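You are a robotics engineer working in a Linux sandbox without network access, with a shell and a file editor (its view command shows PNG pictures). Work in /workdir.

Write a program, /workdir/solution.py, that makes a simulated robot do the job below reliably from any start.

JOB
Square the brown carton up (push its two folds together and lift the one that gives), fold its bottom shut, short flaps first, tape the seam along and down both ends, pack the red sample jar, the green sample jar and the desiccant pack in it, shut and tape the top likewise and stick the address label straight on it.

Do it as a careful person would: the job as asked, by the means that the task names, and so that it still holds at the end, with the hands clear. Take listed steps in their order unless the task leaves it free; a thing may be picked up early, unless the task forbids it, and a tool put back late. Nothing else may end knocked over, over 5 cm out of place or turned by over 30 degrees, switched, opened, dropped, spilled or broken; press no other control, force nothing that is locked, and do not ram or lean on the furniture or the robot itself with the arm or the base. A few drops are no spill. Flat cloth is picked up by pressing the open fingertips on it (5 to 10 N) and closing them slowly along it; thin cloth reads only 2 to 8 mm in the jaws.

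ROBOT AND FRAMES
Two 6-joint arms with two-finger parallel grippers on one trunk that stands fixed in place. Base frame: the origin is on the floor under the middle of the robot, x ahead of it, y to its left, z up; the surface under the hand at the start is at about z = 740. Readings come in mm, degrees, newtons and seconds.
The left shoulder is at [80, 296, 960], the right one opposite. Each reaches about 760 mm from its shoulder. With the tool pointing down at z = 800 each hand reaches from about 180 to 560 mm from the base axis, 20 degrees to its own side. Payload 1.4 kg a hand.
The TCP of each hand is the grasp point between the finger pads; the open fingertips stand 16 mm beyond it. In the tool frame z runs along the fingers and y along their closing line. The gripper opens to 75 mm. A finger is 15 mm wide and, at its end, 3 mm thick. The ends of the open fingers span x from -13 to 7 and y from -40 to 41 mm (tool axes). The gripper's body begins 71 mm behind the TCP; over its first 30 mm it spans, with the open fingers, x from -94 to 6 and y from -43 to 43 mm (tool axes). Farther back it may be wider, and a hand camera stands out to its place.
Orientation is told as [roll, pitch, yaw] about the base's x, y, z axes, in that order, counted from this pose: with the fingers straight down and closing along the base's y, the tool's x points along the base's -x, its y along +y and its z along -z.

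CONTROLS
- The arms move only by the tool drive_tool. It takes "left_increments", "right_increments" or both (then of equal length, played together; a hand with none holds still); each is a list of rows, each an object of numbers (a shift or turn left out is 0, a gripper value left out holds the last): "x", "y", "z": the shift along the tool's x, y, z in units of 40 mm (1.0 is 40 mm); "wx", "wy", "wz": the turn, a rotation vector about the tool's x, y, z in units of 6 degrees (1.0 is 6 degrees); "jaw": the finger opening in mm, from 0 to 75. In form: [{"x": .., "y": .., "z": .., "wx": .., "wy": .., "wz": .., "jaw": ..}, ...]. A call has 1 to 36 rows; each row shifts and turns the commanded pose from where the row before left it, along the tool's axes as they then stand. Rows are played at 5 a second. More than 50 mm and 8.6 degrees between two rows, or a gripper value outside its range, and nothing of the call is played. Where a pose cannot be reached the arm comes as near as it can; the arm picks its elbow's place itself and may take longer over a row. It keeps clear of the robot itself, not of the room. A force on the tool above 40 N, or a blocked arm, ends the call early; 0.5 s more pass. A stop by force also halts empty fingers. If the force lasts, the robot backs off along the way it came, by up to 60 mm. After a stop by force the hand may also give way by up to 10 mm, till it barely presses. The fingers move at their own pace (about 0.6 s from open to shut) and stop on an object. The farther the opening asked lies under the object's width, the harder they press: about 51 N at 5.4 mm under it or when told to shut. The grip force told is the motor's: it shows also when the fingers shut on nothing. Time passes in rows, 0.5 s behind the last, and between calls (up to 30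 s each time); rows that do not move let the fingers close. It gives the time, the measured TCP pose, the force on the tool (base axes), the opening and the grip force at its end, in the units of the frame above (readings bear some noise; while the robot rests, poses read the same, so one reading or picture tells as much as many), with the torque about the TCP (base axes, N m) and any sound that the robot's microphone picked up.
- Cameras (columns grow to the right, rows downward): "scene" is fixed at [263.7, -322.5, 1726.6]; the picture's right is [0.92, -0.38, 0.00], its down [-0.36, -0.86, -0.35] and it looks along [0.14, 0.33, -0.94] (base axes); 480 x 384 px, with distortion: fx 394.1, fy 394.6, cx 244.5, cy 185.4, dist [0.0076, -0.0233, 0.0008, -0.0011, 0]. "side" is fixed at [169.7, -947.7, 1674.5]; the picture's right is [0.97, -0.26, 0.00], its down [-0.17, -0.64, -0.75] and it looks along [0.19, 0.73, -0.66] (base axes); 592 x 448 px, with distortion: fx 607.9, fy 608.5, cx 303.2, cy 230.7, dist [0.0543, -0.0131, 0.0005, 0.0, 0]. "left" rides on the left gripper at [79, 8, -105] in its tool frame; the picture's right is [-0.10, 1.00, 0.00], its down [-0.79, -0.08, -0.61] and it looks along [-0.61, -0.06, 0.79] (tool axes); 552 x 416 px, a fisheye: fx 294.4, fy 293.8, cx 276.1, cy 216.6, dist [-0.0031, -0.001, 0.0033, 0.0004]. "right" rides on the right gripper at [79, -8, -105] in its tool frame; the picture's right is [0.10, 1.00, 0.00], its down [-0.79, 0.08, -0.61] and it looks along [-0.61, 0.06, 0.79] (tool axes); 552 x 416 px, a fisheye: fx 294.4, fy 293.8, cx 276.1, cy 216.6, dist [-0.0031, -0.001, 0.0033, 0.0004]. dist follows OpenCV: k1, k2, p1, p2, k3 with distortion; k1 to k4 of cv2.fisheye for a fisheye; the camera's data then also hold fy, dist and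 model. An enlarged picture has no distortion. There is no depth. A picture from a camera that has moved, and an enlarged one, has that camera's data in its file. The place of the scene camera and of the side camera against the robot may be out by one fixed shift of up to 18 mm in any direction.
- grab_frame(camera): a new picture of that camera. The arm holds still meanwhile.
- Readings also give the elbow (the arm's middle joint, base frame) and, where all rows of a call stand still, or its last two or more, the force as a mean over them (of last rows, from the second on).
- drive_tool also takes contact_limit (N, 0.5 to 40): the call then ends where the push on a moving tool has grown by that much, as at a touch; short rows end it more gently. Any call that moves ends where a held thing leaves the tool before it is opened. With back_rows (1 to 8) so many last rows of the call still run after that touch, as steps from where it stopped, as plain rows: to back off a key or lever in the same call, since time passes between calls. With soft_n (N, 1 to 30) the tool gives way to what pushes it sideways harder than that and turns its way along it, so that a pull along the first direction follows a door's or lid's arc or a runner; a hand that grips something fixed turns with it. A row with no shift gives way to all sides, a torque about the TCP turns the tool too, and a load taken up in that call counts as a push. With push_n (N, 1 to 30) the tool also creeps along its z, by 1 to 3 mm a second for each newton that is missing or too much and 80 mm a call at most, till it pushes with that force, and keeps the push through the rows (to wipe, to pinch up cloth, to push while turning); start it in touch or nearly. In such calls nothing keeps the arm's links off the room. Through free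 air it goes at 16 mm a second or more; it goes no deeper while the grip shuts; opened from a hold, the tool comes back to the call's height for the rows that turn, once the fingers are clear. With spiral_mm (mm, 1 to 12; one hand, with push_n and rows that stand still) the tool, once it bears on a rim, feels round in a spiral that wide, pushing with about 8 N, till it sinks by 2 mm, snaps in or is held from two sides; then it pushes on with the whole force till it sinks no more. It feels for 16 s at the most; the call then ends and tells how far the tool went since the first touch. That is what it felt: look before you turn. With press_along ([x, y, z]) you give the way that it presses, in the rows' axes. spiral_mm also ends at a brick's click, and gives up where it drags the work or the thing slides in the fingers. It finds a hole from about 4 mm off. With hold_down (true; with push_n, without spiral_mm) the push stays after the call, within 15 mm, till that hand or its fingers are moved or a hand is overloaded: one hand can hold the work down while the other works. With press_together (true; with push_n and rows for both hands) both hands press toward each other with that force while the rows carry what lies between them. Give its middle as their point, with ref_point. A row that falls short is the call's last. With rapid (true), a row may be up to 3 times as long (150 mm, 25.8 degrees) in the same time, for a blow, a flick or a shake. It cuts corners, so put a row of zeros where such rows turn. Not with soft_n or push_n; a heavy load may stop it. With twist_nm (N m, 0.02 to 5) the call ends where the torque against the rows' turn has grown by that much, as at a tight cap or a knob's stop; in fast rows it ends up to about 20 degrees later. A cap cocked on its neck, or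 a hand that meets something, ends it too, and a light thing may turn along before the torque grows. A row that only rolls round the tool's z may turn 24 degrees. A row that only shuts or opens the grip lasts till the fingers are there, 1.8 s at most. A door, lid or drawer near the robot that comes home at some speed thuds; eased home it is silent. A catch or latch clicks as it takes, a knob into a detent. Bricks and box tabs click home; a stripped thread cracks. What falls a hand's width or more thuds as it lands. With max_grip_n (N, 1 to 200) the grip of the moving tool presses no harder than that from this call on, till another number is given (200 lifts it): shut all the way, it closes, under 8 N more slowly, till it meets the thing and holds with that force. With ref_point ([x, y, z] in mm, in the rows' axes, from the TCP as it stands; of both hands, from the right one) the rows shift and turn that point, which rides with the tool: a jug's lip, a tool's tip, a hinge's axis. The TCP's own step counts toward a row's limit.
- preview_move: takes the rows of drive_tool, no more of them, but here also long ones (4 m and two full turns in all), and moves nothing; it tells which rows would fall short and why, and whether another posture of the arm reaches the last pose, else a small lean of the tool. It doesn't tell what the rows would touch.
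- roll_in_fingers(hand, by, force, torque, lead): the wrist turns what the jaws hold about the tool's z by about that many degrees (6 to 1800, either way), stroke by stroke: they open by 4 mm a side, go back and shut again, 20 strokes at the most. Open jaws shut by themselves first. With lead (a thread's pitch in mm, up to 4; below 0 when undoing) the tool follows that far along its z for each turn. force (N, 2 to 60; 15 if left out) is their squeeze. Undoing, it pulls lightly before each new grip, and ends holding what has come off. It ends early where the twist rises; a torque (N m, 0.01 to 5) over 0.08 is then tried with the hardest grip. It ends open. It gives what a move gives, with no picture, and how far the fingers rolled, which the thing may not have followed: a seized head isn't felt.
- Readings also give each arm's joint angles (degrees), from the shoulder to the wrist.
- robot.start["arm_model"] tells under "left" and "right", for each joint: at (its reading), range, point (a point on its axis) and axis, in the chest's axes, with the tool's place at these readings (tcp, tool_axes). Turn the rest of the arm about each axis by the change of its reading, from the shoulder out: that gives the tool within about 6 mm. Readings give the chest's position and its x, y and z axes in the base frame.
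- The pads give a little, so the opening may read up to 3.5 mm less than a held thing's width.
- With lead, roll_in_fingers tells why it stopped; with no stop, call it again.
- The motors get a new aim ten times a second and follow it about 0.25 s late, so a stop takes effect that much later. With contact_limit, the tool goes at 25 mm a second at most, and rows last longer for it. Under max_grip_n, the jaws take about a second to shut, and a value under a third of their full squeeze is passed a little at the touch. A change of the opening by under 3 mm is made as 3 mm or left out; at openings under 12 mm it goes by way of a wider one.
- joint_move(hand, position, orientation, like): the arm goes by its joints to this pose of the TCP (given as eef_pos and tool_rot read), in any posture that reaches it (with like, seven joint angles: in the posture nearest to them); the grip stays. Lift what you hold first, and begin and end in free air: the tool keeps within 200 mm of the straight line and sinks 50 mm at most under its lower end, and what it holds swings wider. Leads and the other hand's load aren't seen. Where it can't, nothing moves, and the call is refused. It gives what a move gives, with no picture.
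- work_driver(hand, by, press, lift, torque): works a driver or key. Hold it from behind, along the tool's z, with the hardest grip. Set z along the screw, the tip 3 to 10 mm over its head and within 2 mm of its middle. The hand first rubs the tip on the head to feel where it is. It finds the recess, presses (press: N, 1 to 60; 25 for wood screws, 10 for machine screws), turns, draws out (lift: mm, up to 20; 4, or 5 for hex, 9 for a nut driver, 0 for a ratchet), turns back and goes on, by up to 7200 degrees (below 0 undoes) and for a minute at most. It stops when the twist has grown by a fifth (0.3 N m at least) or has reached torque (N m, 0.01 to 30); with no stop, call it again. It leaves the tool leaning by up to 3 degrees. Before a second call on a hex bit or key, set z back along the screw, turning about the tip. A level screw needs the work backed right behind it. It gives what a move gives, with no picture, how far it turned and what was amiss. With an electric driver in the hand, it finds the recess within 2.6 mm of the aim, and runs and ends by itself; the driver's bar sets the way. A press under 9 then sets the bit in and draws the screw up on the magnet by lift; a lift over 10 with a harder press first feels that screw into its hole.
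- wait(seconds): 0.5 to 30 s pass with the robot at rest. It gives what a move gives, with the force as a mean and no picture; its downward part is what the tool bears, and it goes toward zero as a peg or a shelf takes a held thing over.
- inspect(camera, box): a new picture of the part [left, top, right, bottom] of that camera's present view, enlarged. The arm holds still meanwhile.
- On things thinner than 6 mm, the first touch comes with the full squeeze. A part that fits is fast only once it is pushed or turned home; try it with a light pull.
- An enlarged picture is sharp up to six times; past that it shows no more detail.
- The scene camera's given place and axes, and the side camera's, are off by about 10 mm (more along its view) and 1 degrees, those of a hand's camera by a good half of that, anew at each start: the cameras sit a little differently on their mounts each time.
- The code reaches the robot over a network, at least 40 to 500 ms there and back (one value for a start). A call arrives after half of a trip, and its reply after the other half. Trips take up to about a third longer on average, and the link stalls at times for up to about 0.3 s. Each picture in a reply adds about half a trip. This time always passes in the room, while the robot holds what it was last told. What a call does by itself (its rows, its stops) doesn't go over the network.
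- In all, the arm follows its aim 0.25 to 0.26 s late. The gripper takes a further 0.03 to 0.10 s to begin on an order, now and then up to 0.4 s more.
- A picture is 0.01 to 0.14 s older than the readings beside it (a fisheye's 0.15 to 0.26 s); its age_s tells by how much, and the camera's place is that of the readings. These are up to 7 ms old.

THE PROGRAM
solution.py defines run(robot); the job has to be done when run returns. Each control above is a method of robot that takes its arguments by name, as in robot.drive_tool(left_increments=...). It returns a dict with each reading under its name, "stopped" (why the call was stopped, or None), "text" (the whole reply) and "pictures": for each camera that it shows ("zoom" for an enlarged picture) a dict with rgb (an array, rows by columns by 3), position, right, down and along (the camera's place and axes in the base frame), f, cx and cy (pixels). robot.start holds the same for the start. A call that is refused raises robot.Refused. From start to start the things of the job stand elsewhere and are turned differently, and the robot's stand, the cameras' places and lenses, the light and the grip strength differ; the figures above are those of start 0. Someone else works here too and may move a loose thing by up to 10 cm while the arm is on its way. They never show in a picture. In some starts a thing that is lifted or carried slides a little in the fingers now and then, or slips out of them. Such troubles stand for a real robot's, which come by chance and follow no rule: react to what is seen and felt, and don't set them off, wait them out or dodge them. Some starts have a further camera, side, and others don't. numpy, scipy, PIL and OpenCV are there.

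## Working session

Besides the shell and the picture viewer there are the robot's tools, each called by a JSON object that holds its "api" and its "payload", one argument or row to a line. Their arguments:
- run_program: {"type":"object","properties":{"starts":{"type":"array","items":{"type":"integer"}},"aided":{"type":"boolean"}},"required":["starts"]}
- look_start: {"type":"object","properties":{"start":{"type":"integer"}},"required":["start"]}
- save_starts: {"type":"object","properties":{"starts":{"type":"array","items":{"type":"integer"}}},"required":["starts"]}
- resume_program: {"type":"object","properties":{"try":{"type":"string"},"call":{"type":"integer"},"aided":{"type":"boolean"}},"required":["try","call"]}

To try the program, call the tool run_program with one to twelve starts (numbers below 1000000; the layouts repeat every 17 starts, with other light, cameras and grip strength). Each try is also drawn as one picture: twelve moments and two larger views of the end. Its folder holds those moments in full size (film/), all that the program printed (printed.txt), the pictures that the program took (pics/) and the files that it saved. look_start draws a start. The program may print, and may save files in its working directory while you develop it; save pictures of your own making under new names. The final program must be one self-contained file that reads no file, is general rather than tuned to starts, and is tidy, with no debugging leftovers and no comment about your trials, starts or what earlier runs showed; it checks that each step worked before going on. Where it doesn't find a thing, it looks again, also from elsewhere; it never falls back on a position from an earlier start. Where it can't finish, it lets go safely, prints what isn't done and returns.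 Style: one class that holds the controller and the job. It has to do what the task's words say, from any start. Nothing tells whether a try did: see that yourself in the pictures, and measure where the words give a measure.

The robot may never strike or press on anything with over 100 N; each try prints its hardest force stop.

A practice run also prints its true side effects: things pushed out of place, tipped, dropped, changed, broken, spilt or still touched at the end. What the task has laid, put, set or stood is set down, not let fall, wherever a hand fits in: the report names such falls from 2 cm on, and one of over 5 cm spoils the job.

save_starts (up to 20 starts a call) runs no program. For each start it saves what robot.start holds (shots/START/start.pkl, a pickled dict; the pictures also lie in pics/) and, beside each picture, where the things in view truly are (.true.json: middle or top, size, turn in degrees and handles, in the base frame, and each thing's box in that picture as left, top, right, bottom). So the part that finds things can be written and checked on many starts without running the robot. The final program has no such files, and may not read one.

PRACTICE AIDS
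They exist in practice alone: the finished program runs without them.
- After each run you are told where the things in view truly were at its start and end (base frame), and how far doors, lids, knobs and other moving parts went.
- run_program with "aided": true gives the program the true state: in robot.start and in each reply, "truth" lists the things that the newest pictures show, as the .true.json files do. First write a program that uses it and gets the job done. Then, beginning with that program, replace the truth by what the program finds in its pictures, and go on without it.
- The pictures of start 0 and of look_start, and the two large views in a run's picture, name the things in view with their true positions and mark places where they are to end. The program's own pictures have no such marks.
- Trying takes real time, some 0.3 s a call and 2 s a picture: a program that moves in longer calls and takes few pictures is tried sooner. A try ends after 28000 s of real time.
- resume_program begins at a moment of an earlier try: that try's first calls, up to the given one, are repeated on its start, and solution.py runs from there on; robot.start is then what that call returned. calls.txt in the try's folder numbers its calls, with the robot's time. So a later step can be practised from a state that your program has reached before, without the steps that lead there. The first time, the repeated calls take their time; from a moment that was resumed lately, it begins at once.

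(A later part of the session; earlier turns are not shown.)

```bash
cd /workdir; cat src/c_see.py
```

```text
    # ---- cameras

    def shoot(self, name, centre=None, radius=0):
        """A new picture as log brightness and two log colour ratios; enlarged about a point if given."""
        if centre is None:
            reply = self.robot.grab_frame(camera=name)
        else:
            camera = self.view(self.given[name] | {'name': name})
            middle, size = project(camera, centre), vec(*camera['size'])
            half = np.minimum(radius * camera['f'] / norm(centre - camera['position']) * size / size[1], size / 2)
            middle = np.clip(middle, half, size - half)
            reply = self.robot.inspect(camera=name, box=np.r_[middle - half, middle + half].round().astype(int).tolist())
        picture = reply['pictures'][name if centre is None else 'zoom']
        return self.develop(picture, name, self.joints(name) if name in HANDS else None)

    @staticmethod
    def develop(picture, name, joints):
        red, green, blue = np.log(cv2.GaussianBlur(picture['rgb'].astype(np.float32), (0, 0), .7) + 4).transpose(2, 0, 1)
        light, warm, green = (red + green + blue) / 3, red - blue, green - (red + blue) / 2
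        grey = (abs(warm) < .3) & (abs(green) < .2) & (light > np.percentile(light, 40))
        light, warm, green = (image - np.median(image[grey]) for image in (light, warm, green))
        hues = {'card': ramp(warm, .25, .45) * ramp(warm, 1.05, .85) * ramp(green, -.2, -.1),
                'orange': ramp(warm, .85, 1.1) * ramp(green, -.25, -.1),
                'red': ramp(warm, .5, .8) * ramp(green, -.15, -.3),
                'green': ramp(green, .15, .3),
                'blue': ramp(warm, -.3, -.55) * ramp(light, -1.4, -1.1)}
        bare = ramp(abs(warm), .45, .25) * ramp(abs(green), .25, .15) * ramp(light, -.85, -.6)
        return picture | {'name': name, 'joints': joints, 'light': light, 'warm': warm, 'hues': hues,
                          'evidence': np.array([0 * bare] + [hue - bare for hue in hues.values()], np.float32)}

    def view(self, picture):
        """The picture with its camera where the calibration says that it truly is."""
        name, position = picture['name'], vec(*picture['position'])
        axes = np.c_[picture['right'], picture['down'], picture['along']]
        if name in HANDS:
            read, true = forward(name, picture['joints']), self.pose(name, picture['joints'])
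            turn = true[1] @ read[1].T
            position, axes = true[0] + turn @ (position - read[0]), turn @ axes
        mount = self.mount[name]
        return picture | {'position': position + axes @ mount[:3], 'axes': axes @ turned(mount[3:])}

    @staticmethod
    def rim(boxes, spacing):
        """Points along the boards' long edges: board, place and direction in the board's frame."""
        index, places, directions = [], [], []
        for i, half in enumerate(boxes[2]):
            for axis in (0, 2):
                count = int(2 * half[axis] / spacing)
                for face, end in ((1, 1), (1, -1), (-1, 1), (-1, -1)):
                    place = np.full((count, 3), float(end))
                    place[:, axis], place[:, 1] = (np.arange(count) + .5) / count * 2 - 1, face
                    index.append(np.full(count, i))
                    places.append(place * half)
                    directions.append(np.tile(np.eye(3)[axis], (count, 1)))
        return map(np.concatenate, (index, places, directions))

    @staticmethod
    def spots(boxes, index, places):
        return boxes[0][index] + np.einsum('nij,nj->ni', boxes[1][index], places)

    def outline(self, camera, boxes, spacing=10):
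        """Points of the boards' silhouette, their pixels and their outward normals."""
        index, places, directions = self.rim(boxes, spacing)
        points = self.spots(boxes, index, places)
        directions = np.einsum('nij,nj->ni', boxes[1][index], directions)
        rays = points - camera['position']
        out = np.cross(rays / norm(rays)[:, None], directions)
        keep = (norm(out) > .25) & (rays @ camera['axes'][:, 2] > .3 * norm(rays))
        out *= (np.sign((out * (points - boxes[0][index])).sum(1)) / np.maximum(norm(out), 1e-6))[:, None]
        for beyond in (.3, 4):
            keep &= np.isinf(cast(boxes, camera['position'], rays + out * beyond)[0])
        pixels = project(camera, points)
        normals = (project(camera, points + directions) - pixels)[:, ::-1] * (1, -1)
        normals *= (np.sign((normals * (project(camera, points + out) - pixels)).sum(1)) / (norm(normals) + 1e-9))[:, None]
        return index[keep], places[keep], pixels[keep], normals[keep]

    @staticmethod
    def border(camera, pixels, normals, reach):
        """How far along each normal card gives way to grey; nan where it does not."""
        t = np.arange(-reach - 5, reach + 5.1, .5)
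        lines = pixels[:, None] + normals[:, None] * t[:, None]
        warm, light = sample(camera['warm'], lines), sample(camera['light'], lines)
        inside = warm[(warm > .35) & (warm < 1)]
        if len(inside) < 20:
            return np.full(len(pixels), np.nan)
        warm = warm / np.median(inside)
        lit = light > np.nanpercentile(light[:, -6:], 70) - .85
        k = np.arange(9, len(t) - 10)
        edge = ((warm[:, k] > .5) & (warm[:, k + 1] <= .5) & (abs(warm[:, k - 8] - 1.1) < .45) & (warm[:, k + 9] < .33)
                & lit[:, k + 6] & lit[:, k + 9])
        i, j = np.arange(len(pixels)), k[np.where(edge, abs(t[k]), np.inf).argmin(1)]
        return np.where(edge.any(1), t[j] + .5 * (warm[i, j] - .5) / (warm[i, j] - warm[i, j + 1] + 1e-9), np.nan)

    def track(self, scene, prior, sigma, reaches=(30, 16, 8, 4, 3)):
        """Fit x so that the silhouettes of scene(x), a list of (camera, boxes), lie on the pictures'
        edges.  Returns x and for each picture the share of its silhouette that agrees."""
        x, sigma = vec(*prior), vec(*sigma)

        def misses(x):
            return [((project(camera, self.spots(boxes, index, places)) - pixels) * normals).sum(1)
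                    for (camera, boxes), (index, places, pixels, normals) in zip(scene(x), matches)]

        for reach in reaches:
            matches, counts = [], []
            for camera, boxes in scene(x):
                index, places, pixels, normals = self.outline(camera, boxes)
                shift = self.border(camera, pixels, normals, reach)
                found = np.isfinite(shift)
                matches.append([a[found] for a in (index, places, pixels + normals * shift[:, None], normals)])
                counts.append(max(len(found), 1))
            miss = np.concatenate(misses(x))
            slope = np.array([np.concatenate(misses(x + .01 * e)) - miss for e in np.diag(sigma)]).T / .01
            change = np.zeros(len(x))
            for scale in np.geomspace(reach, max(reach / 5, .8), 6):
                weight = (1 + ((miss + slope @ change) / scale) ** 2) ** -2 / max(scale, 1.5) ** 2
                change = -np.linalg.solve(slope.T @ (slope * weight[:, None]) + np.eye(len(x)),
                                          slope.T @ (weight * miss) + (x - prior) / sigma)
            x = x + change * sigma
        return x, vec(*[(abs(miss) < 2).sum() / count for miss, count in zip(misses(x), counts)])

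    @staticmethod
    def overlap(camera, solids):
        """How many pixels of their own hue, less those of bare table, some convex solids cover.
        Each solid is (hue, corner points)."""
        canvas = np.zeros(camera['light'].shape, np.uint8)
        for hue, points in sorted(solids, key=lambda solid: -norm(solid[1].mean(0) - camera['position'])):
            hull = cv2.convexHull((project(camera, points) * 16).astype(np.int32))
            cv2.fillConvexPoly(canvas, hull, 1 + list(camera['hues']).index(hue), shift=4)
        return sum(cv2.sumElems(cv2.copyTo(camera['evidence'][k + 1], (canvas == k + 1).view(np.uint8)))[0]
                   for k, hue in enumerate(camera['hues']) if hue in dict(solids))

    @staticmethod
    def overhead(camera, centre, half, height, scale):
        """The picture's hues redrawn on a level plane, with x down the rows and y along the columns."""
        x, y = (centre[k] + scale * np.arange(-int(half[k] / scale), int(half[k] / scale) + 1) for k in (0, 1))
        points = np.stack(np.broadcast_arrays(x[:, None], y[None], height), -1)
        pixels = project(camera, points)
        light, warm = sample(camera['light'], pixels), sample(camera['warm'], pixels)
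        grey = (abs(warm) < .15) & (light > -.7)
        light = light - (np.median(light[grey]) if grey.any() else 0)
        hues = {name: sample(image, pixels) for name, image in camera['hues'].items()}
        hues['white'] = ramp(light, .08, .22) * ramp(abs(warm), .4, .25)
        hues['dark'] = ramp(light, -.45, -.7) * ramp(warm, .4, .25)
        return points, {name: np.nan_to_num(image).astype(np.float32) for name, image in hues.items()}

    def match(self, camera, centre, half, height, parts, headings, scale=1.5, without=()):
        """Best place and heading of a flat template, and its score of at most 1.  Each part is
        (colour, weight, x, y, half length, half width); a half width of None makes a disc."""
        points, colours = self.overhead(camera, centre, half, height, scale)
        for boxes in without:
            hidden = np.isfinite(cast(boxes, camera['position'], points.reshape(-1, 3) - camera['position'])[0])
            colours = {name: image * ~hidden.reshape(image.shape) for name, image in colours.items()}
        size = int(max(np.hypot(abs(p[2]) + p[4], abs(p[3]) + (p[5] or p[4])) for p in parts) / scale) + 1
        u, v = np.mgrid[-size:size + 1, -size:size + 1] * scale

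        def score(heading):
            c, s = cs(heading)
            kernels = {part[0]: 0 for part in parts}
            for colour, weight, x, y, length, width in parts:
                a, b = c * u + s * v - x, c * v - s * u - y
                depth = length - np.hypot(a, b) if width is None else np.minimum(length - abs(a), width - abs(b))
                kernels[colour] += weight * ramp(depth, -scale / 2, scale / 2).astype(np.float32)
            total = sum(cv2.filter2D(colours[name], -1, kernel, borderType=cv2.BORDER_CONSTANT)
                        for name, kernel in kernels.items())
            total = cv2.GaussianBlur(total, (0, 0), 1.5) / sum(np.maximum(k, 0).sum() for k in kernels.values())
            return total.max(), heading, points[np.unravel_index(total.argmax(), total.shape)][:2]

        best = max(map(score, headings), key=lambda result: result[0])
        if len(headings) > 1:
            step = headings[1] - headings[0]
            best = max(map(score, best[1] + step * np.linspace(-.8, .8, 9)), key=lambda result: result[0])
        return vec(*best[2], best[1]), best[0]

    # ---- finding things

    def boards(self, state):
        """The carton at (x, y, heading, shear, four flap angles).  Lying, it rests on its front wall with
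        its top toward the heading, and the flaps are the bottom's; standing, the seam runs along the
        heading, and the flaps are the upper ones."""
        x, y, heading, shear, *flaps = (*state, 2, 0, 0, 0, 0) if len(state) == 3 else state
        if self.stance == LYING:
            centre, axes = vec(x, y, TABLE + CARD + 80 * cs(shear)[1]), rz(heading) @ np.c_[EY, EZ, EX]
            return panels(centre, axes, shear, (flaps, [0] * 4))
        under = [90 * (self.stance == UPRIGHT)] * 4
        return panels(vec(x, y, TABLE + HINGE[self.stance] - 50.5), rz(heading), shear, (under, flaps))

    def cover(self, cameras, state):
        solids = [('card', points) for points in corners(self.boards(state))]
        return sum(self.overlap(camera, solids) for camera in cameras)

    def hunt(self, cameras, state):
        """The state with the place that fits best, should the carton have been shifted."""
        def score(place):
            stray = norm((place - state[:3]) * (1, 1, 2))
            return self.cover(cameras, np.r_[place, state[3:]]) * (1 - .02 * stray / (stray + 50))

        fits = [climb(score, state[:3] + (0, 0, turn), (40, 40, 16), 4) for turn in (0, 50, -50)]
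        return np.r_[max(fits, key=lambda fit: fit[1])[0], state[3:]]

    def expect(self, place=None, shear=None, flaps=None):
        """Change what is believed of the carton."""
        for part, value in ((slice(0, 3), place), (3, shear), (slice(4, 8), flaps)):
            if value is not None:
                self.carton[part] = value
        self.things['carton'] = self.boards(self.carton)

    def contrast(self, cameras, state, k):
        """How well the free edge of one flap lies on edges in the pictures."""
        boards = self.boards(state)
        centre, axes, half = (part[3 * k + 2 - (self.stance == LYING)] for part in boards)
        points = centre + (np.c_[np.linspace(-.92, .92, 24), np.zeros(24), np.ones(24)] * half) @ axes.T
        total = 0
        for camera in cameras:
            rays = points - camera['position']
            out = np.cross(rays, axes[:, 0])
            out *= (np.sign(out @ axes[:, 2]) / norm(out))[:, None]
            pixels = project(camera, points + out * vec(-5, -3, 0, 3, 5)[:, None, None])
            light, warm = sample(camera['light'], pixels), sample(camera['warm'], pixels)
            step = sum(abs(image[:2].mean(0) - image[3:].mean(0)) for image in (light, warm / 2))
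            flutes = abs(np.gradient(light[2])) - abs(np.gradient(light[0])) / 2 - abs(np.gradient(light[4])) / 2
            value = (np.minimum(step, .3) + np.clip(2 * flutes, 0, .3)) * ramp(warm[:3].max(0), .2, .4)
            seen = (cast(boards, camera['position'], rays)[0] > 1 - 7 / norm(rays)) & np.isfinite(value)
            total += np.where(seen, value, .1).mean()
        return total

    def fit_flaps(self, cameras, state, angles):
        """The state with each flap at the angle that fits the pictures best."""
        for k in (0, 2, 1, 3):
            trials = np.tile(state, (len(angles), 1))
            trials[:, 4 + k] = angles
            state = max(trials, key=lambda x: self.contrast(cameras, x, k) - abs(x - state).sum() / 600)
        return state

    def measure(self, cameras):
        """Fit the carton's stance, place, shear and flaps to some pictures; returns the shares that agree."""
        guesses = []
        for self.stance, state in filter(None, (self.rival, (self.stance, self.carton))):
            state = self.hunt(cameras[:1], state)
            guesses.append((self.cover(cameras, state), self.stance, state))
        _, self.stance, state = max(guesses, key=lambda guess: guess[0])
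        steps, flaps = vec(12, 12, 6, 24), state[4:]
        state = np.r_[climb(lambda x: self.cover(cameras, np.r_[x, flaps]), state[:4], steps, 4)[0], flaps]

        def scene(x):
            boards = self.boards(x[:8])
            return [(camera | {'axes': camera['axes'] @ turned([*slip, 0])}, boards)
                    for camera, slip in zip(cameras, x[8:].reshape(3, 2))]

        x, sigma = np.r_[state, np.zeros(6)], [8, 8, 4, 5] + [3] * 4 + [.03, .03] + [.15] * 4
        for reaches in ((10, 6, 3), (5, 3)):
            x = self.track(scene, np.r_[x[:8], np.zeros(6)], sigma, reaches)[0]
            if abs(x[3] - 90) < 45:
                x[:8] = self.fit_flaps([camera for camera, boards in scene(x)], x[:8], np.arange(-20, 121, 2.5))
        x, shares = self.track(scene, x, sigma, (3,))
        require(shares.max() > .4 and shares.mean() > .3, 'the carton is not seen as expected')
        self.carton, self.rival = x[:8], None
        self.expect()
        return shares

    def locate(self):
        """Look at the carton with the scene camera and both hands."""
        self.park()
        pictures = [self.shoot('scene', spot(self.carton, (0, 0, 80)), 310), *map(self.shoot, HANDS)]
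        self.measure([self.view(picture) for picture in pictures])

    def glance(self, *hands):
        """Make sure, from the waiting hands, that the carton has not been moved."""
        found = self.hunt([self.view(self.shoot(hand)) for hand in hands], self.carton)
        if norm((found - self.carton)[:3] * (1, 1, 2)) > 22:
            self.expect(found[:3])
            raise RuntimeError('the carton has been moved')

    def search_flat(self, camera):
        """Rough place of the flat carton; its two slots tell which way round it lies."""
        parts = [('card', 2, 0, 0, 130, 195), ('card', -1, 0, 0, 150, 215)]
        place, score = self.match(camera, (480, -150), (380, 480), TABLE + 8, parts, range(-90, 90, 5), 4)
        if score < .5:
            raise RuntimeError('the flat carton is not in view')
        place = self.track(lambda x: [(camera, self.boards(x))], place, (20, 20, 5), (12, 6, 3))[0]

        def slot(side):
            lines = np.array([[(x, 35 * side + y, 0) for y in (-12, 0, 12)] for x in (-120, -100, -80, 80, 100, 120)])
            light = sample(camera['light'], project(camera, vec(*place[:2], TABLE + 8) + lines @ rz(place[2]).T))
            return np.nanmean(light @ (1, -2, 1))

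        return vec(*place[:2], wrap(place[2] + 180 * (slot(-1) > slot(1))))

    def vantage_points(self, hand, place, count):
        """Widely differing postures from which a hand's camera sees the flat carton."""
        centre, found = vec(*place[:2], TABLE), []
        other = self.body(OTHER[hand])
        corners = centre + np.array([(x, y, 0) for x in (-130, 130) for y in (-195, 195)]) @ rz(place[2]).T
        for _ in range(20000):
            heading, pitch, roll, away, nod = self.random.uniform((0, 0, 0, 330, 5), (360, 55, 360, 470, 18))
            lens = aim(heading, pitch, roll)
            eye = centre - lens[:, 2] * away
            lens = lens @ ry(-nod)
            seen = (corners - eye) @ lens
            if (abs(np.degrees(np.arctan2(seen[:, :2], seen[:, 2:]))) > (38, 48)).any():
                continue
            waypoint = way(eye, lens @ ry(37.7), at=LENS)
            q, margin = self.solve(hand, waypoint)
            if margin > 8:
                body = self.body(hand, q=q, opening=0)
                if min(*self.gaps(body, self.things.values()), self.apart(body, other)) > 40:
                    found.append((q, waypoint))
            if len(found) == 150:
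                break
        chosen = found[:1]
        while len(chosen) < count:
            chosen.append(max(found, key=lambda a: min(norm(a[0] - b[0]) for b in chosen)))
        return [waypoint for q, waypoint in sorted(chosen, key=lambda a: a[0][5])]

    def adjust(self, pictures, place):
        """Fit joint offsets, camera mounts and the flat carton's place to the pictures."""
        def scene(x):
            self.offset = {LEFT: x[3:9], RIGHT: x[9:15]}
            self.mount = {LEFT: x[15:21], RIGHT: x[21:27], 'scene': x[27:33]}
            self.base = {hand: (SHOULDER[hand] + x[33:36] * SIDE[hand] + x[36] * EZ, turned([*x[37:], 0]))
                         for hand in HANDS}
            boxes = self.boards(x[:3])
            return [(self.view(picture), boxes) for picture in pictures]

        sigma = [30, 30, 3] + [1, 1, 1, 3, 3, 3] * 2 + [4, 4, 5, .5, .5, .5] * 2 + [14, 14, 18, 1, 1, 1, 4, 2, 2, 6, .5, 1]
        x, shares = self.track(scene, np.r_[place, np.zeros(36)], sigma, (60, 45, 30, 16, 8, 4, 3, 3))
        scene(x)
        self.resync_targets()
        return x[:3], shares

    def note_placard(self, flat):
        """The placard leans back somewhere behind the flat carton."""
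        foot = vec(max(655, flat[0] + 190), -105, TABLE)
        self.things['placard'] = (foot + ry(25) @ (100, 0, 170))[None], ry(25)[None], vec((100, 300, 200))

    def calibrate(self):
        """Find the readings' and the cameras' errors with the flat carton as the target."""
        for hand in (RIGHT, LEFT):
            self.park(hand)
            self.anchor(hand)
        for _ in range(3):
            place = self.search_flat(self.view(self.shoot('scene')))
            self.note_placard(place)
            pictures = []
            for hand in HANDS:
                for waypoint in self.vantage_points(hand, place, 7):
                    self.transit(hand, waypoint, jaw=0, step=45)
                    pictures.append(self.shoot(hand))
                self.park(hand)
                pictures.append(self.shoot(hand))
            pictures.append(self.shoot('scene', vec(*place[:2], TABLE), 290))
            place, shares = self.adjust(pictures, place)
            if np.sort(shares)[2] > .4 and shares[-1] > .5:
                self.carton = np.r_[place, 2, np.zeros(4)]
                return
        raise RuntimeError('the cameras could not be calibrated')

    def find(self, name, camera, near=None):
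        """Place (x, y, heading) of a jar, the desiccant pack, the label or the tape gun, or None."""
        jar = TABLE + 30, [(name, 1.5, 0, 0, 25, None), (name, -.5, 0, 0, 40, None)], [0], .45
        height, parts, headings, least = {
            'red': jar, 'green': jar,
            'pack': (TABLE + 22, [('white', 2, 0, 0, 45, 24), ('white', -1, 0, 0, 57, 36)], range(0, 180, 6), .45),
            'label': (TABLE + 75, [('white', 2, 0, 0, 57, 38), ('white', -1, 0, 0, 69, 50),
                                   ('dark', .5, 26, 0, 60, 59), ('dark', -.5, 0, 0, 57, 38)], range(-60, 60, 4), .45),
            'gun': (TABLE + 50, [('blue', 3, 2, 0, 62, 11), ('blue', 1, 129.5, 26.5, 33, None),
                                 ('orange', .5, 129.5, 26.5, 54, None), ('orange', -.5, 129.5, 26.5, 33, None)],
                    range(-60, 100, 4), .5)}[name]
        centre, half = ((480, -530), (330, 260)) if name == 'gun' else ((500, 130), (320, 330))
        if near is not None:
            centre, half = near[:2], (300, 300) if name == 'gun' else (170, 170)
        without = [self.things[key] for key in ('feeder', 'placard') if name == 'pack' and key in self.things]
        place, score = self.match(camera, centre, half, height, parts, headings, without=without)
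        if score < least:
            return None
        if name in SOLIDS:
            steps = (8, 8, 4 * (name == 'gun'))
            place = climb(lambda x: self.overlap(camera, [(hue, spot(x, p)) for hue, p in SOLIDS[name]]), place, steps)[0]
        return place

    @staticmethod
    def bounds(name, place):
        parts = {'label': [(26, 0, 59, 60, 37), (-45, 0, 14, 38, 38)], 'pack': [(0, 0, 45, 24, 12)],
                 'gun': [(94, -15, 155, 31, 30), (129.5, 26.5, 38, 54, 30), (129.5, 26.5, 54, 38, 30)]}
        return joined(box(spot(place, (x, y, half[2])), place[2], half)
                      for x, y, *half in parts.get(name, [(0, 0, 24, 24, 20)]))

    def note(self, name, place):
        """Remember where a thing is, also as an obstacle."""
        self.place[name] = place
        self.things['feeder' if name == 'label' else name] = self.bounds(name, place)

    def look_from_above(self, hand, point, height=290):
        """A picture from a hand's camera above a point on the table."""
        outward = np.degrees(np.arctan2(*(point - SHOULDER[hand])[1::-1]))
        options = [way(vec(*point[:2], TABLE + height) - rz(outward) @ (back, 0, 0), aim(outward, pitch), at=LENS)
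                   for pitch, back in ((-15, 30), (-8, 70), (0, 110), (10, 160), (20, 220), (25, 280), (30, 340))]
        self.transit(hand, self.choose(options, lambda option: {hand: [option]}, without=(), opening=75), jaw=75)
        return self.view(self.shoot(hand))

    def survey(self):
        """Find the label, the goods and the gun, from the scene camera and else from the hands."""
        missing = ['label', 'red', 'green', 'pack', 'gun']
        looks = [(None, None), (RIGHT, (480, -520)), (LEFT, (470, 170)), (LEFT, (400, 270)), (LEFT, (520, 60)),
                 (RIGHT, (400, -560)), (RIGHT, (550, -460))]
        for hand, point in looks:
            wanted = [name for name in missing if (name == 'gun') == (hand == RIGHT)]
            if wanted:
                camera = self.look_from_above(hand, vec(*point, TABLE), 350) if hand else self.view(self.shoot('scene', vec(490, 140, TABLE), 330))
                for name in wanted:
                    place = self.find(name, camera) if name != 'pack' or 'label' not in missing else None
                    if place is not None:
                        self.note(name, place)
                        missing.remove(name)
        if missing:
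            raise RuntimeError('not found: ' + ', '.join(missing))
        self.surveyed()

    def surveyed(self):
        """The table reaches at least as far as what stands on it."""
        del self.things['anything']
        self.expect()
        feet = np.concatenate([corners(self.things[name]).reshape(-1, 3) for name in (*GOODS, 'feeder', 'carton', 'gun')])
        self.near_edge = feet[:, 0].min() - 10
        self.choose_home()
```

```bash
cd /workdir; cat src/d_erect.py; cat src/z_tail.py; cat dev/hz.py
```

```text
    # ---- erecting the carton

    @staticmethod
    def folds(wall, angle, force, lift=0, out=0, floor=(4, 0)):
        """Both hands on the flat carton's folds, the right one swung up about the lower wall's edge."""
        c, s = cs(angle)
        lean = ry(-25) @ rx(-35) if angle < 40 else ry(-30) @ rx(-52)
        point = (-20, -115 - (163 - min(angle, 5)) * c - 7 * s - out, floor[1] + lift + 138 * s)
        return {LEFT: local(wall, (-20, 118 + out, floor[0] + lift * (out > 0)), lean @ DOWN,
                            (0, -force, -(3 + force / 6) * (force > 0))),
                RIGHT: local(wall, point, ry(-lift / 4 * (out > 0)) @ rx(max(angle - 10, 0) / 3) @ DOWN, (0, force, 0))}

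    def squaring(self, wall, angle, force=0, weight=0, out=0, lift=0):
        """The left hand as a stop, and the right one's open fingers astride the tube's upper edge:
        one pushes the wall up, and the other comes down on the roof only to put a weight on it."""
        c, s = cs(angle)
        point = (-20, -115 - max(136 * c, 160 * c - 18) - CARD * s - out, 160 * s - 21 + lift)
        return {LEFT: self.folds(wall, 0, force, lift, out)[LEFT],
                RIGHT: local(wall, point, ry(-lift / 4) @ rx(22 if weight else 36) @ DOWN, (0, force, -weight),
                             OUTER, (-.07 * weight, 0, 0))}

    @staticmethod
    def locking(wall, angle, force=0, off=4):
        """The left hand on the lying tube's left flap."""
        c, s = cs(angle)
        return local(wall, (-47 - 62 * c - off * s, 115 - 62 * s + off * c, 42),
                     aim(angle * 2 / 3 - 80, 60, 65 + angle * 2 / 9), (force * s, -force * c, 0))

    def raising(self, tube, heading, share, up=18, back=0):
        """The left hand on the lying tube's upper flap, some share of the way to standing it on end."""
        (c, s), tilt = cs(tube[3]), ry(90 * share)
        point = tilt @ (-112, 96 - 80 * c, 80 * s + CARD / 2) + EZ * (vec(84, 131) @ cs(90 * share) + up)
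        place = tube[:3] + (vec(*self.home, 0) - 15 * EX - tube[:3]) * share
        return local(place, point, tilt @ aim(heading, min(87, 74 + 50 * share - back / 8 * (share == 0)), 90), at=(0, 0, back))

    def plan_opening(self, flat):
        wall = moved(flat, 0, 80)
        start, hold = self.folds(wall, 0, 0, out=18), self.squaring(wall, 89, 2, 15)
        return both(start, self.folds(wall, 0, 25, 18), self.folds(wall, 100, 4), self.squaring(wall, 40, out=25),
                    hold | {LEFT: self.locking(wall, 0, off=25)}, hold | {LEFT: self.locking(wall, 105, 5.5)})

    @staticmethod
    def clearance(a, b):
        """Distance between two sets of boxes that stand on the table."""
        grid = np.array([(x, y, -1) for x in np.linspace(-1, 1, 5) for y in np.linspace(-1, 1, 5)])
        return min(distance((u[0][:, None] + (grid * u[2][:, None]) @ u[1].transpose(0, 2, 1)).reshape(-1, 3), v).min()
                   for u, v in ((a, b), (b, a)))

    @staticmethod
    def sweep(start, end):
        """The ground that the flat carton covers on its way."""
        return joined(box(spot(place, (0, 0, 0)), place[2], (131, 197, 30)) for place in np.linspace(start, end, 6))

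    def leeway(self, start, end, names=('feeder', 'placard')):
        return self.clearance(self.sweep(start, end), joined(self.things[name] for name in names))

    def choose_home(self):
        """The spot on which the standing carton is worked."""
        spots = [HOME - (0, y) for y in range(0, 61, 10)]
        self.home = max(spots, key=lambda at: min(165, distance(vec(*at, TABLE)[None], self.things['feeder'])[0]))

    def choose_flat(self):
        """The place at which the flat carton is opened."""
        now = self.carton[:3]
        places = [vec(*place) for place in product((445, 460, 430), range(-290, -100, 15), (0, -10, 10))]
        places.sort(key=lambda place: norm((place - now) * (.3, .3, 1)) + norm((place - (445, -200, 0)) * (1, .5, 3)))

        def room(place, without=('gun', *GOODS)):
            return min(self.room(self.plan_opening(place), ('carton', *without), 0), self.leeway(place, place))

        if (abs(now - (445, -200, 0)) < (35, 105, 14)).all() and room(now) > 4:
            return now
        return next((place for without in ((), GOODS, ('gun', *GOODS)) for place in places if room(place, without) > 7),
                    max(places[:40], key=room))

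    def make_room(self, *ways):
        """Put aside the gun and the goods that lie where the carton or the hands have to go; returns that zone.
        The ways are the places through which the flat carton will pass."""
        ground = joined([*(box((*self.home, TABLE), heading, (140, 58, 30)) for heading in range(0, 180, 45)),
                         *map(self.sweep, ways, ways[1:])])
        zone = joined([ground, *(box(spot(flat, centre), flat[2], half) for flat in ways[-1:] for centre, half in (
            ((-20, 250, 0), (120, 110, 30)), ((20, -210, 0), (65, 35, 30))))])
        for name in ('gun', *GOODS):
            if name in self.things and (self.clearance(ground, self.things[name]) < 4 or ways and self.room(
                    self.plan_opening(ways[-1]), set(self.things) - {name}, 0) < 2):
                self.look_for(name)
                if name == 'gun':
                    self.ready_gun(zone, [FORWARD])
                else:
                    self.put_aside(name, zone)
        return zone

    def plan_slide(self, goal):
        """Places through which the flat carton gets to a goal, past the fixed things and if it can be past all."""
        now = self.carton[:3].copy()
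        vias = product((goal[0], now[0]), (goal[1], now[1], -250, -290), (goal[2], now[2], (goal[2] + now[2]) / 2))
        places = [now, goal, *(via for via in map(np.array, vias) if min(norm(via - now), norm(via - goal)) > 20)]
        costs = cdist(places, places) + 80
        for names in (('feeder', 'placard'), ['gun'], *([name] for name in GOODS)):
            least = min(8, self.leeway(now, now, names) - 1, self.leeway(goal, goal, names) - 1)
            for i, j in combinations(range(len(places)), 2):
                short = max(0, least - self.leeway(places[i], places[j], names))
                costs[[i, j], [j, i]] += (200 + 100 * short * (len(names) > 1)) * (short > 0)
        before, order = dijkstra(costs, indices=1, return_predecessors=True)[1], [0]
        while order[-1] != 1:
            order.append(before[order[-1]])
        return [places[k] for k in order]

    def drag(self, goal):
        """Slide the flat carton some way toward a place, under two pressing fingertips."""
        now = self.carton[:3].copy()
        end = now + (goal - now) / max(1, abs(goal[2] - now[2]) / 45)
        line = rz(-(now[2] + end[2]) / 2)

        def tip(hand, posture, share, z=9, force=0, pull=0):
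            point = line @ (-5, 105 * SIDE[hand], z)
            here, there = (spot(now + (end - now) * f, point) for f in (share, share + .01))
            return way(here, aim(*posture), pull * (there - here) / (norm(there - here) + .05) - force * EZ)

        postures = [(heading, pitch) for pitch in (10, 25, 40, 55) for heading in (0, -25, -50, 25)]
        postures = {hand: self.choose(postures, lambda p: {hand: [tip(hand, p, f, z, 6) for f in (0, 1) for z in (9, 50)]},
                                      opening=0) for hand in HANDS}

        def tips(*arguments):
            return {hand: tip(hand, postures[hand], *arguments) for hand in HANDS}

        self.approach(tips(0, 50), 0)
        self.move(both(tips(0, 10), tips(0, 9, 6), *(tips(f, 9, 6, 3.6) for f in np.linspace(0, 1, 6))), step=10, hold=2)
        self.expect(end)
        self.move(both(tips(1, 9), tips(1, 60)))

    def open_tube(self, strength):
        """Push the two folds together and lift the right one."""
        wall = moved(self.carton, 0, 80)
        self.approach(self.folds(wall, 0, 0, 40, 18), 0)
        self.move(self.folds(wall, 0, 0, out=18, floor=(-3, -6)), step=6, hold=1)
        floor = [self.point(hand)[2] - TABLE for hand in HANDS]

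        def push(angle, force, lift=0, out=0):
            return self.folds(wall, angle, force, lift, out, floor)

        def span():
            return norm(self.point(LEFT) - self.point(RIGHT))

        self.move(both(push(0, 1, 4), push(0, 6, 5)), step=2.5)
        self.move(push(0, 12, 5), step=5, hold=1)
        flat = span()
        require(380 < flat < 410, 'the folds are not between the fingers')
        self.move(both(push(0, 14, 20), push(0, strength, 20)), step=5, hold=2)
        self.move(both(push(10, strength - 3, 4), push(15, 15, 2), push(30, 9)), step=10, hold=1)
        if span() > flat - 5:
            return self.move(both(push(0, 8, 4), push(0, 0, 4), push(0, 0, 40, 18)), step=10)
        self.rival = self.stance, self.carton.copy()
        self.expect(moved(wall, 0, -60), 42)
        self.move(both(push(50, 6), push(70, 5), push(85, 4), push(100, 4)), step=10, hold=1)
        self.move(both(push(80, 0), push(60, 0), push(40, 0, 0, 10), push(35, 0, 20, 25), push(35, 0, 70, 35)), step=12)

    def lock_tube(self):
        """Press the tube square and fold in a short bottom flap, which keeps it so."""
        shear, aimed = self.carton[3], 86
        wall = moved(self.carton, 0, 80 * cs(shear)[0])
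        self.approach(self.squaring(wall, shear, out=25, lift=50), {LEFT: 0, RIGHT: 75})
        self.move(self.squaring(wall, shear, out=15))
        self.move(self.squaring(wall, shear, 3), step=3)
        self.move(both(*(self.squaring(wall, angle, 3.2 / cs(angle)[1]) for angle in np.linspace(shear, aimed, 8))), step=8)
        self.move(self.squaring(wall, aimed, 3, 2), step=8, turn=3)
        for _ in range(4):
            self.move(self.squaring(wall, aimed, 2, 18), step=8, hold=1)
            fold, edge = (self.point(LEFT) - spot(wall, (0, 0, 0))) @ rz(wall[2]), self.point(RIGHT, OUTER)
            short = (((self.point(LEFT) - edge) @ rz(wall[2]))[1] - 240) / 2.4
            aimed += np.clip(short, -8, 8)
            if abs(short) < 1.5:
                break
        require(abs(short) < 5, 'the tube does not get square')
        wall, aimed = moved(wall, 0, fold[1] - 121), aimed - (fold[1] - 121) / 2.4
        self.expect(wall, 90)
        self.move({LEFT: [self.folds(wall, 0, 0, lift, out)[LEFT] for lift, out in ((12, 15), (70, 40))]})
        self.transit(LEFT, self.locking(wall, 0, off=25))
        self.move({LEFT: [self.locking(wall, angle, min(5.5, 2 + angle / 5)) for angle in range(0, 106, 5)]}, step=8, hold=2)
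        self.expect(moved(wall, 0, -10), 83, (0, 50, 0, 0))
        self.move({LEFT: [self.locking(wall, 80), self.locking(wall, 45), self.locking(wall, 0, off=25)]}, step=20)
        self.move({RIGHT: [self.squaring(wall, aimed, weight=.1)[RIGHT], self.squaring(wall, 84)[RIGHT],
                           self.squaring(wall, 80, out=25, lift=60)[RIGHT]]}, step=12)

    def square_up(self):
        strength = 25
        for _ in range(12):
            self.locate()
            shear, flap = self.carton[[3, 5]]
            if abs(shear - 90) < 12 and flap > 30:
                return
            if shear > 10:
                self.lock_tube()
                continue
            flat = self.choose_flat()
            if norm(flat - self.carton[:3]) > 0:
                places = self.plan_slide(flat)
                self.make_room(*places)
                self.drag(places[1])
            else:
                self.make_room(flat, flat)
                self.open_tube(strength)
                strength = min(strength + 2, 29)
        raise RuntimeError('the carton does not stay square')

    def stand_up(self):
        """Take the tube by its upper flap and stand it on end, bottom up."""
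        if self.stance != LYING:
            return
        tube = self.carton.copy()

        def path(heading):
            at = partial(self.raising, tube, heading)
            return [at(0, -10, 60), at(0, 3), *map(at, np.linspace(.05, 1, 11)), at(1, -3), at(1, 0, 60)]

        path = path(self.choose((-65, -72, -58, -80), lambda heading: {LEFT: path(heading)}))
        self.approach({LEFT: path[0]}, 50)
        self.move({LEFT: path[1]})
        self.pinch_card(LEFT)
        self.rival, self.stance = (LYING, tube), INVERTED
        self.expect(vec(*self.home, 90) - 15 * EX, 180 - tube[3], tube[[6, 5, 4, 7]])
        self.move({LEFT: path[2:-2]}, turn=5)
        self.move({LEFT: path[-2]}, step=6)
        self.grip(LEFT, 45)
        self.move({LEFT: path[-1]})
        self.locate()
        require(self.stance == INVERTED, 'the carton does not stand')

def run(robot):
    with warnings.catch_warnings():
        warnings.simplefilter('ignore')
        Packer(robot).work()
"practice harness around packer.Packer: logs, saved states, truth"
import pickle, builtins, copy, sys, traceback, time, os, warnings
import numpy as np
from packer import *
warnings.simplefilter('ignore'); np.set_printoptions(precision=1,suppress=True,linewidth=220)
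def log(*a):
    with open('log.txt','a') as f: builtins.print(*a,file=f)
class Link:
    def __init__(s,robot): s.r=robot; s.start=robot.start; s.Refused=robot.Refused; s.n=0; s.truth={}; s.seen=[]; s.absorb(robot.start); s.t=0
    def absorb(s,r):
        if r.get('truth'): s.seen=[t['name'] for t in r['truth']]; s.truth.update({t['name'].replace('brown carton ','').replace('brown ',''):t|{'n':s.n} for t in r['truth']})
    def __getattr__(s,k):
        def f(**a):
            r=getattr(s.r,k)(**a); s.n+=1; s.absorb(r); s.t=r.get('time_s',s.t); x=r.get('text','')
            if 'out of reach' in x: log(f'#{s.n} SHORT',x[x.find('out of reach')-11:][:170].split('\n')[0])
            if r.get('stopped'): log(f'#{s.n} STOP',r['stopped'][:150])
            for w in('sound','heard','microphone'):
                if w in x.lower(): log(f'#{s.n} SOUND',[l for l in x.split('\n') if w in l.lower()][0][:120]); break
            return r
        return f
class Dev(Packer):
    def __init__(g,robot): super().__init__(Link(robot)); g.shots=[]
    def mark(g,name,quiet=False):
        d={k:v for k,v in g.__dict__.items() if k not in('robot','shots','clouds','loud')}; d['reading']={k:v for k,v in g.reading.items() if k!='pictures'}
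        pickle.dump((d,g.robot.n,g.robot.truth),open(f'at_{name}.pkl','wb')); quiet or log(f'== {name} call {g.robot.n} t={g.robot.t}')
    def resume(g,run,name):
        d,g.robot.n,g.robot.truth=pickle.load(open(f'/workdir/runs/{run}/at_{name}.pkl','rb')); g.__dict__.update(d)
        if type(g.robot.r).__name__=='Fake': g.robot.r.adopt(g)
    def parked(g,n):
        g.command=dict(PARKED); g.resync_targets(); g.robot.n=n; g.reading=g.robot.start
    def shoot(g,*a,**k):
        p=super().shoot(*a,**k); g.shots.append((g.robot.n,{k:v for k,v in p.items() if k not in('light','warm','hues','evidence')},copy.deepcopy(g.robot.truth))); return p
    def T(g,n): return g.robot.truth.get(n)
    def mine(g,x):
        "a true place in the program's frame"
        true,pl=g.gauge; return moved(pl,*((vec(*x[:2],TABLE)-spot(true,(0,0,0)))@rz(true[2]))[:2],x[2]-true[2])
    def calibrate(g):
        super().calibrate(); t=g.T('carton')
        if t: g.gauge=moved((*t['centre'][:2],t['yaw']),80,0,90),g.carton[:3].copy(); log('gauge',g.gauge[1]-g.gauge[0])
    def angs(g,tag='',fresh=True):
        if not g.robot.truth: return
        if fresh: g.robot.grab_frame(camera='scene')
        o=[''.join(w[0] for w in n.split())+'='+str(round(t['now'])) for n,t in sorted(g.robot.truth.items()) if 'now' in t and t['n']>=g.robot.n-2*(not fresh) and n not in('back wall','left wall') and (abs(t['now'])>3.5)]
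        a,b,c=g.T('left wall'),g.T('right wall'),g.T('carton'); m=''
        if a and b and hasattr(g,'gauge'): m=(vec(*a['centre'])+b['centre'])/2; m=f"{g.mine((*m[:2],c['yaw']))} z={m[2]:.0f} tilt={c['tilt']}"+'?'*(min(a['n'],b['n'],c['n'])<g.robot.n-2)
        log(f'#{g.robot.n}',tag,*o,m)
    def locate(g,*a,**k):
        try: super().locate(*a,**k)
        finally: g.angs(f'seen {g.carton.round().astype(int)} |',False); g.mark(str(g.robot.n),True)
    def measure(g,cams):
        pickle.dump((g.stance,g.carton.copy(),g.rival),open(f'prior_{g.robot.n}.pkl','wb')); g.shares=super().measure(cams)
    def peek(g,cam='side',at=None,r=220):
        if type(g.robot.r).__name__=='Fake': return
        if cam in HANDS or at is None: g.robot.grab_frame(camera=cam); return
        cam=cam if cam in g.given else 'scene'; g.mount.setdefault(cam,np.zeros(6)); Packer.shoot(g,cam,vec(*at),r)
    def st(g,h,tag=''):
        p,R=g.pose(h); t=g.target[h]; log(f"#{g.robot.n} {tag} {h[0]} tip={g.point(h)} e={p-t[0]} er={rotvec(R@t[1].T)} F={vec(*g.reading[h+'_ft_force'])} w={g.width(h)}")
    def steps(g,*names):
        try:
            for n in names:
                if callable(n): n(g); g.mark(n.__name__)
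                else: getattr(g,n.split(':')[0].rstrip('2'))(*n.split(':')[1:]); g.mark(n.replace(':','_'))
        except Exception as e: log('FAILED',repr(e),[f'{f.name}:{f.lineno}' for f in traceback.extract_tb(e.__traceback__)[1:]],'\n  ',traceback.extract_tb(e.__traceback__)[-1 if type(e)!=RuntimeError else max(-2,-len(traceback.extract_tb(e.__traceback__)))].line); g.mark('failed')
        pickle.dump(g.shots,open('shots.pkl','wb'))
    loud=False
    def move(g,paths,**k):
        try: super().move(paths,**k)
        finally:
            if g.loud:
                f=sys._getframe(1); g.angs(f'{f.f_code.co_name}:{f.f_lineno}',g.loud>1) if g.loud>1 else 0
                for h in paths: g.st(h,f'{f.f_code.co_name}:{f.f_lineno}')
    def probe(g,tag=''):
        if type(g.robot.r).__name__=='Fake': return
        f=sys._getframe(1); g.peek('side',spot(g.carton,(0,0,130)),230); g.angs(f'probe {f.f_code.co_name}:{f.f_lineno}',False)
        for h in HANDS:
            if norm(g.command[h]-PARKED[h])>1: g.st(h)
        if g.grasp is not None and len(g.load[RIGHT]):
            at=(ROLLER-g.grasp[0])@g.grasp[1]; log('   roller',(g.point(RIGHT,at)-spot(g.carton,(0,0,HINGE[g.stance]+CARD)))@rz(g.carton[2]))
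```

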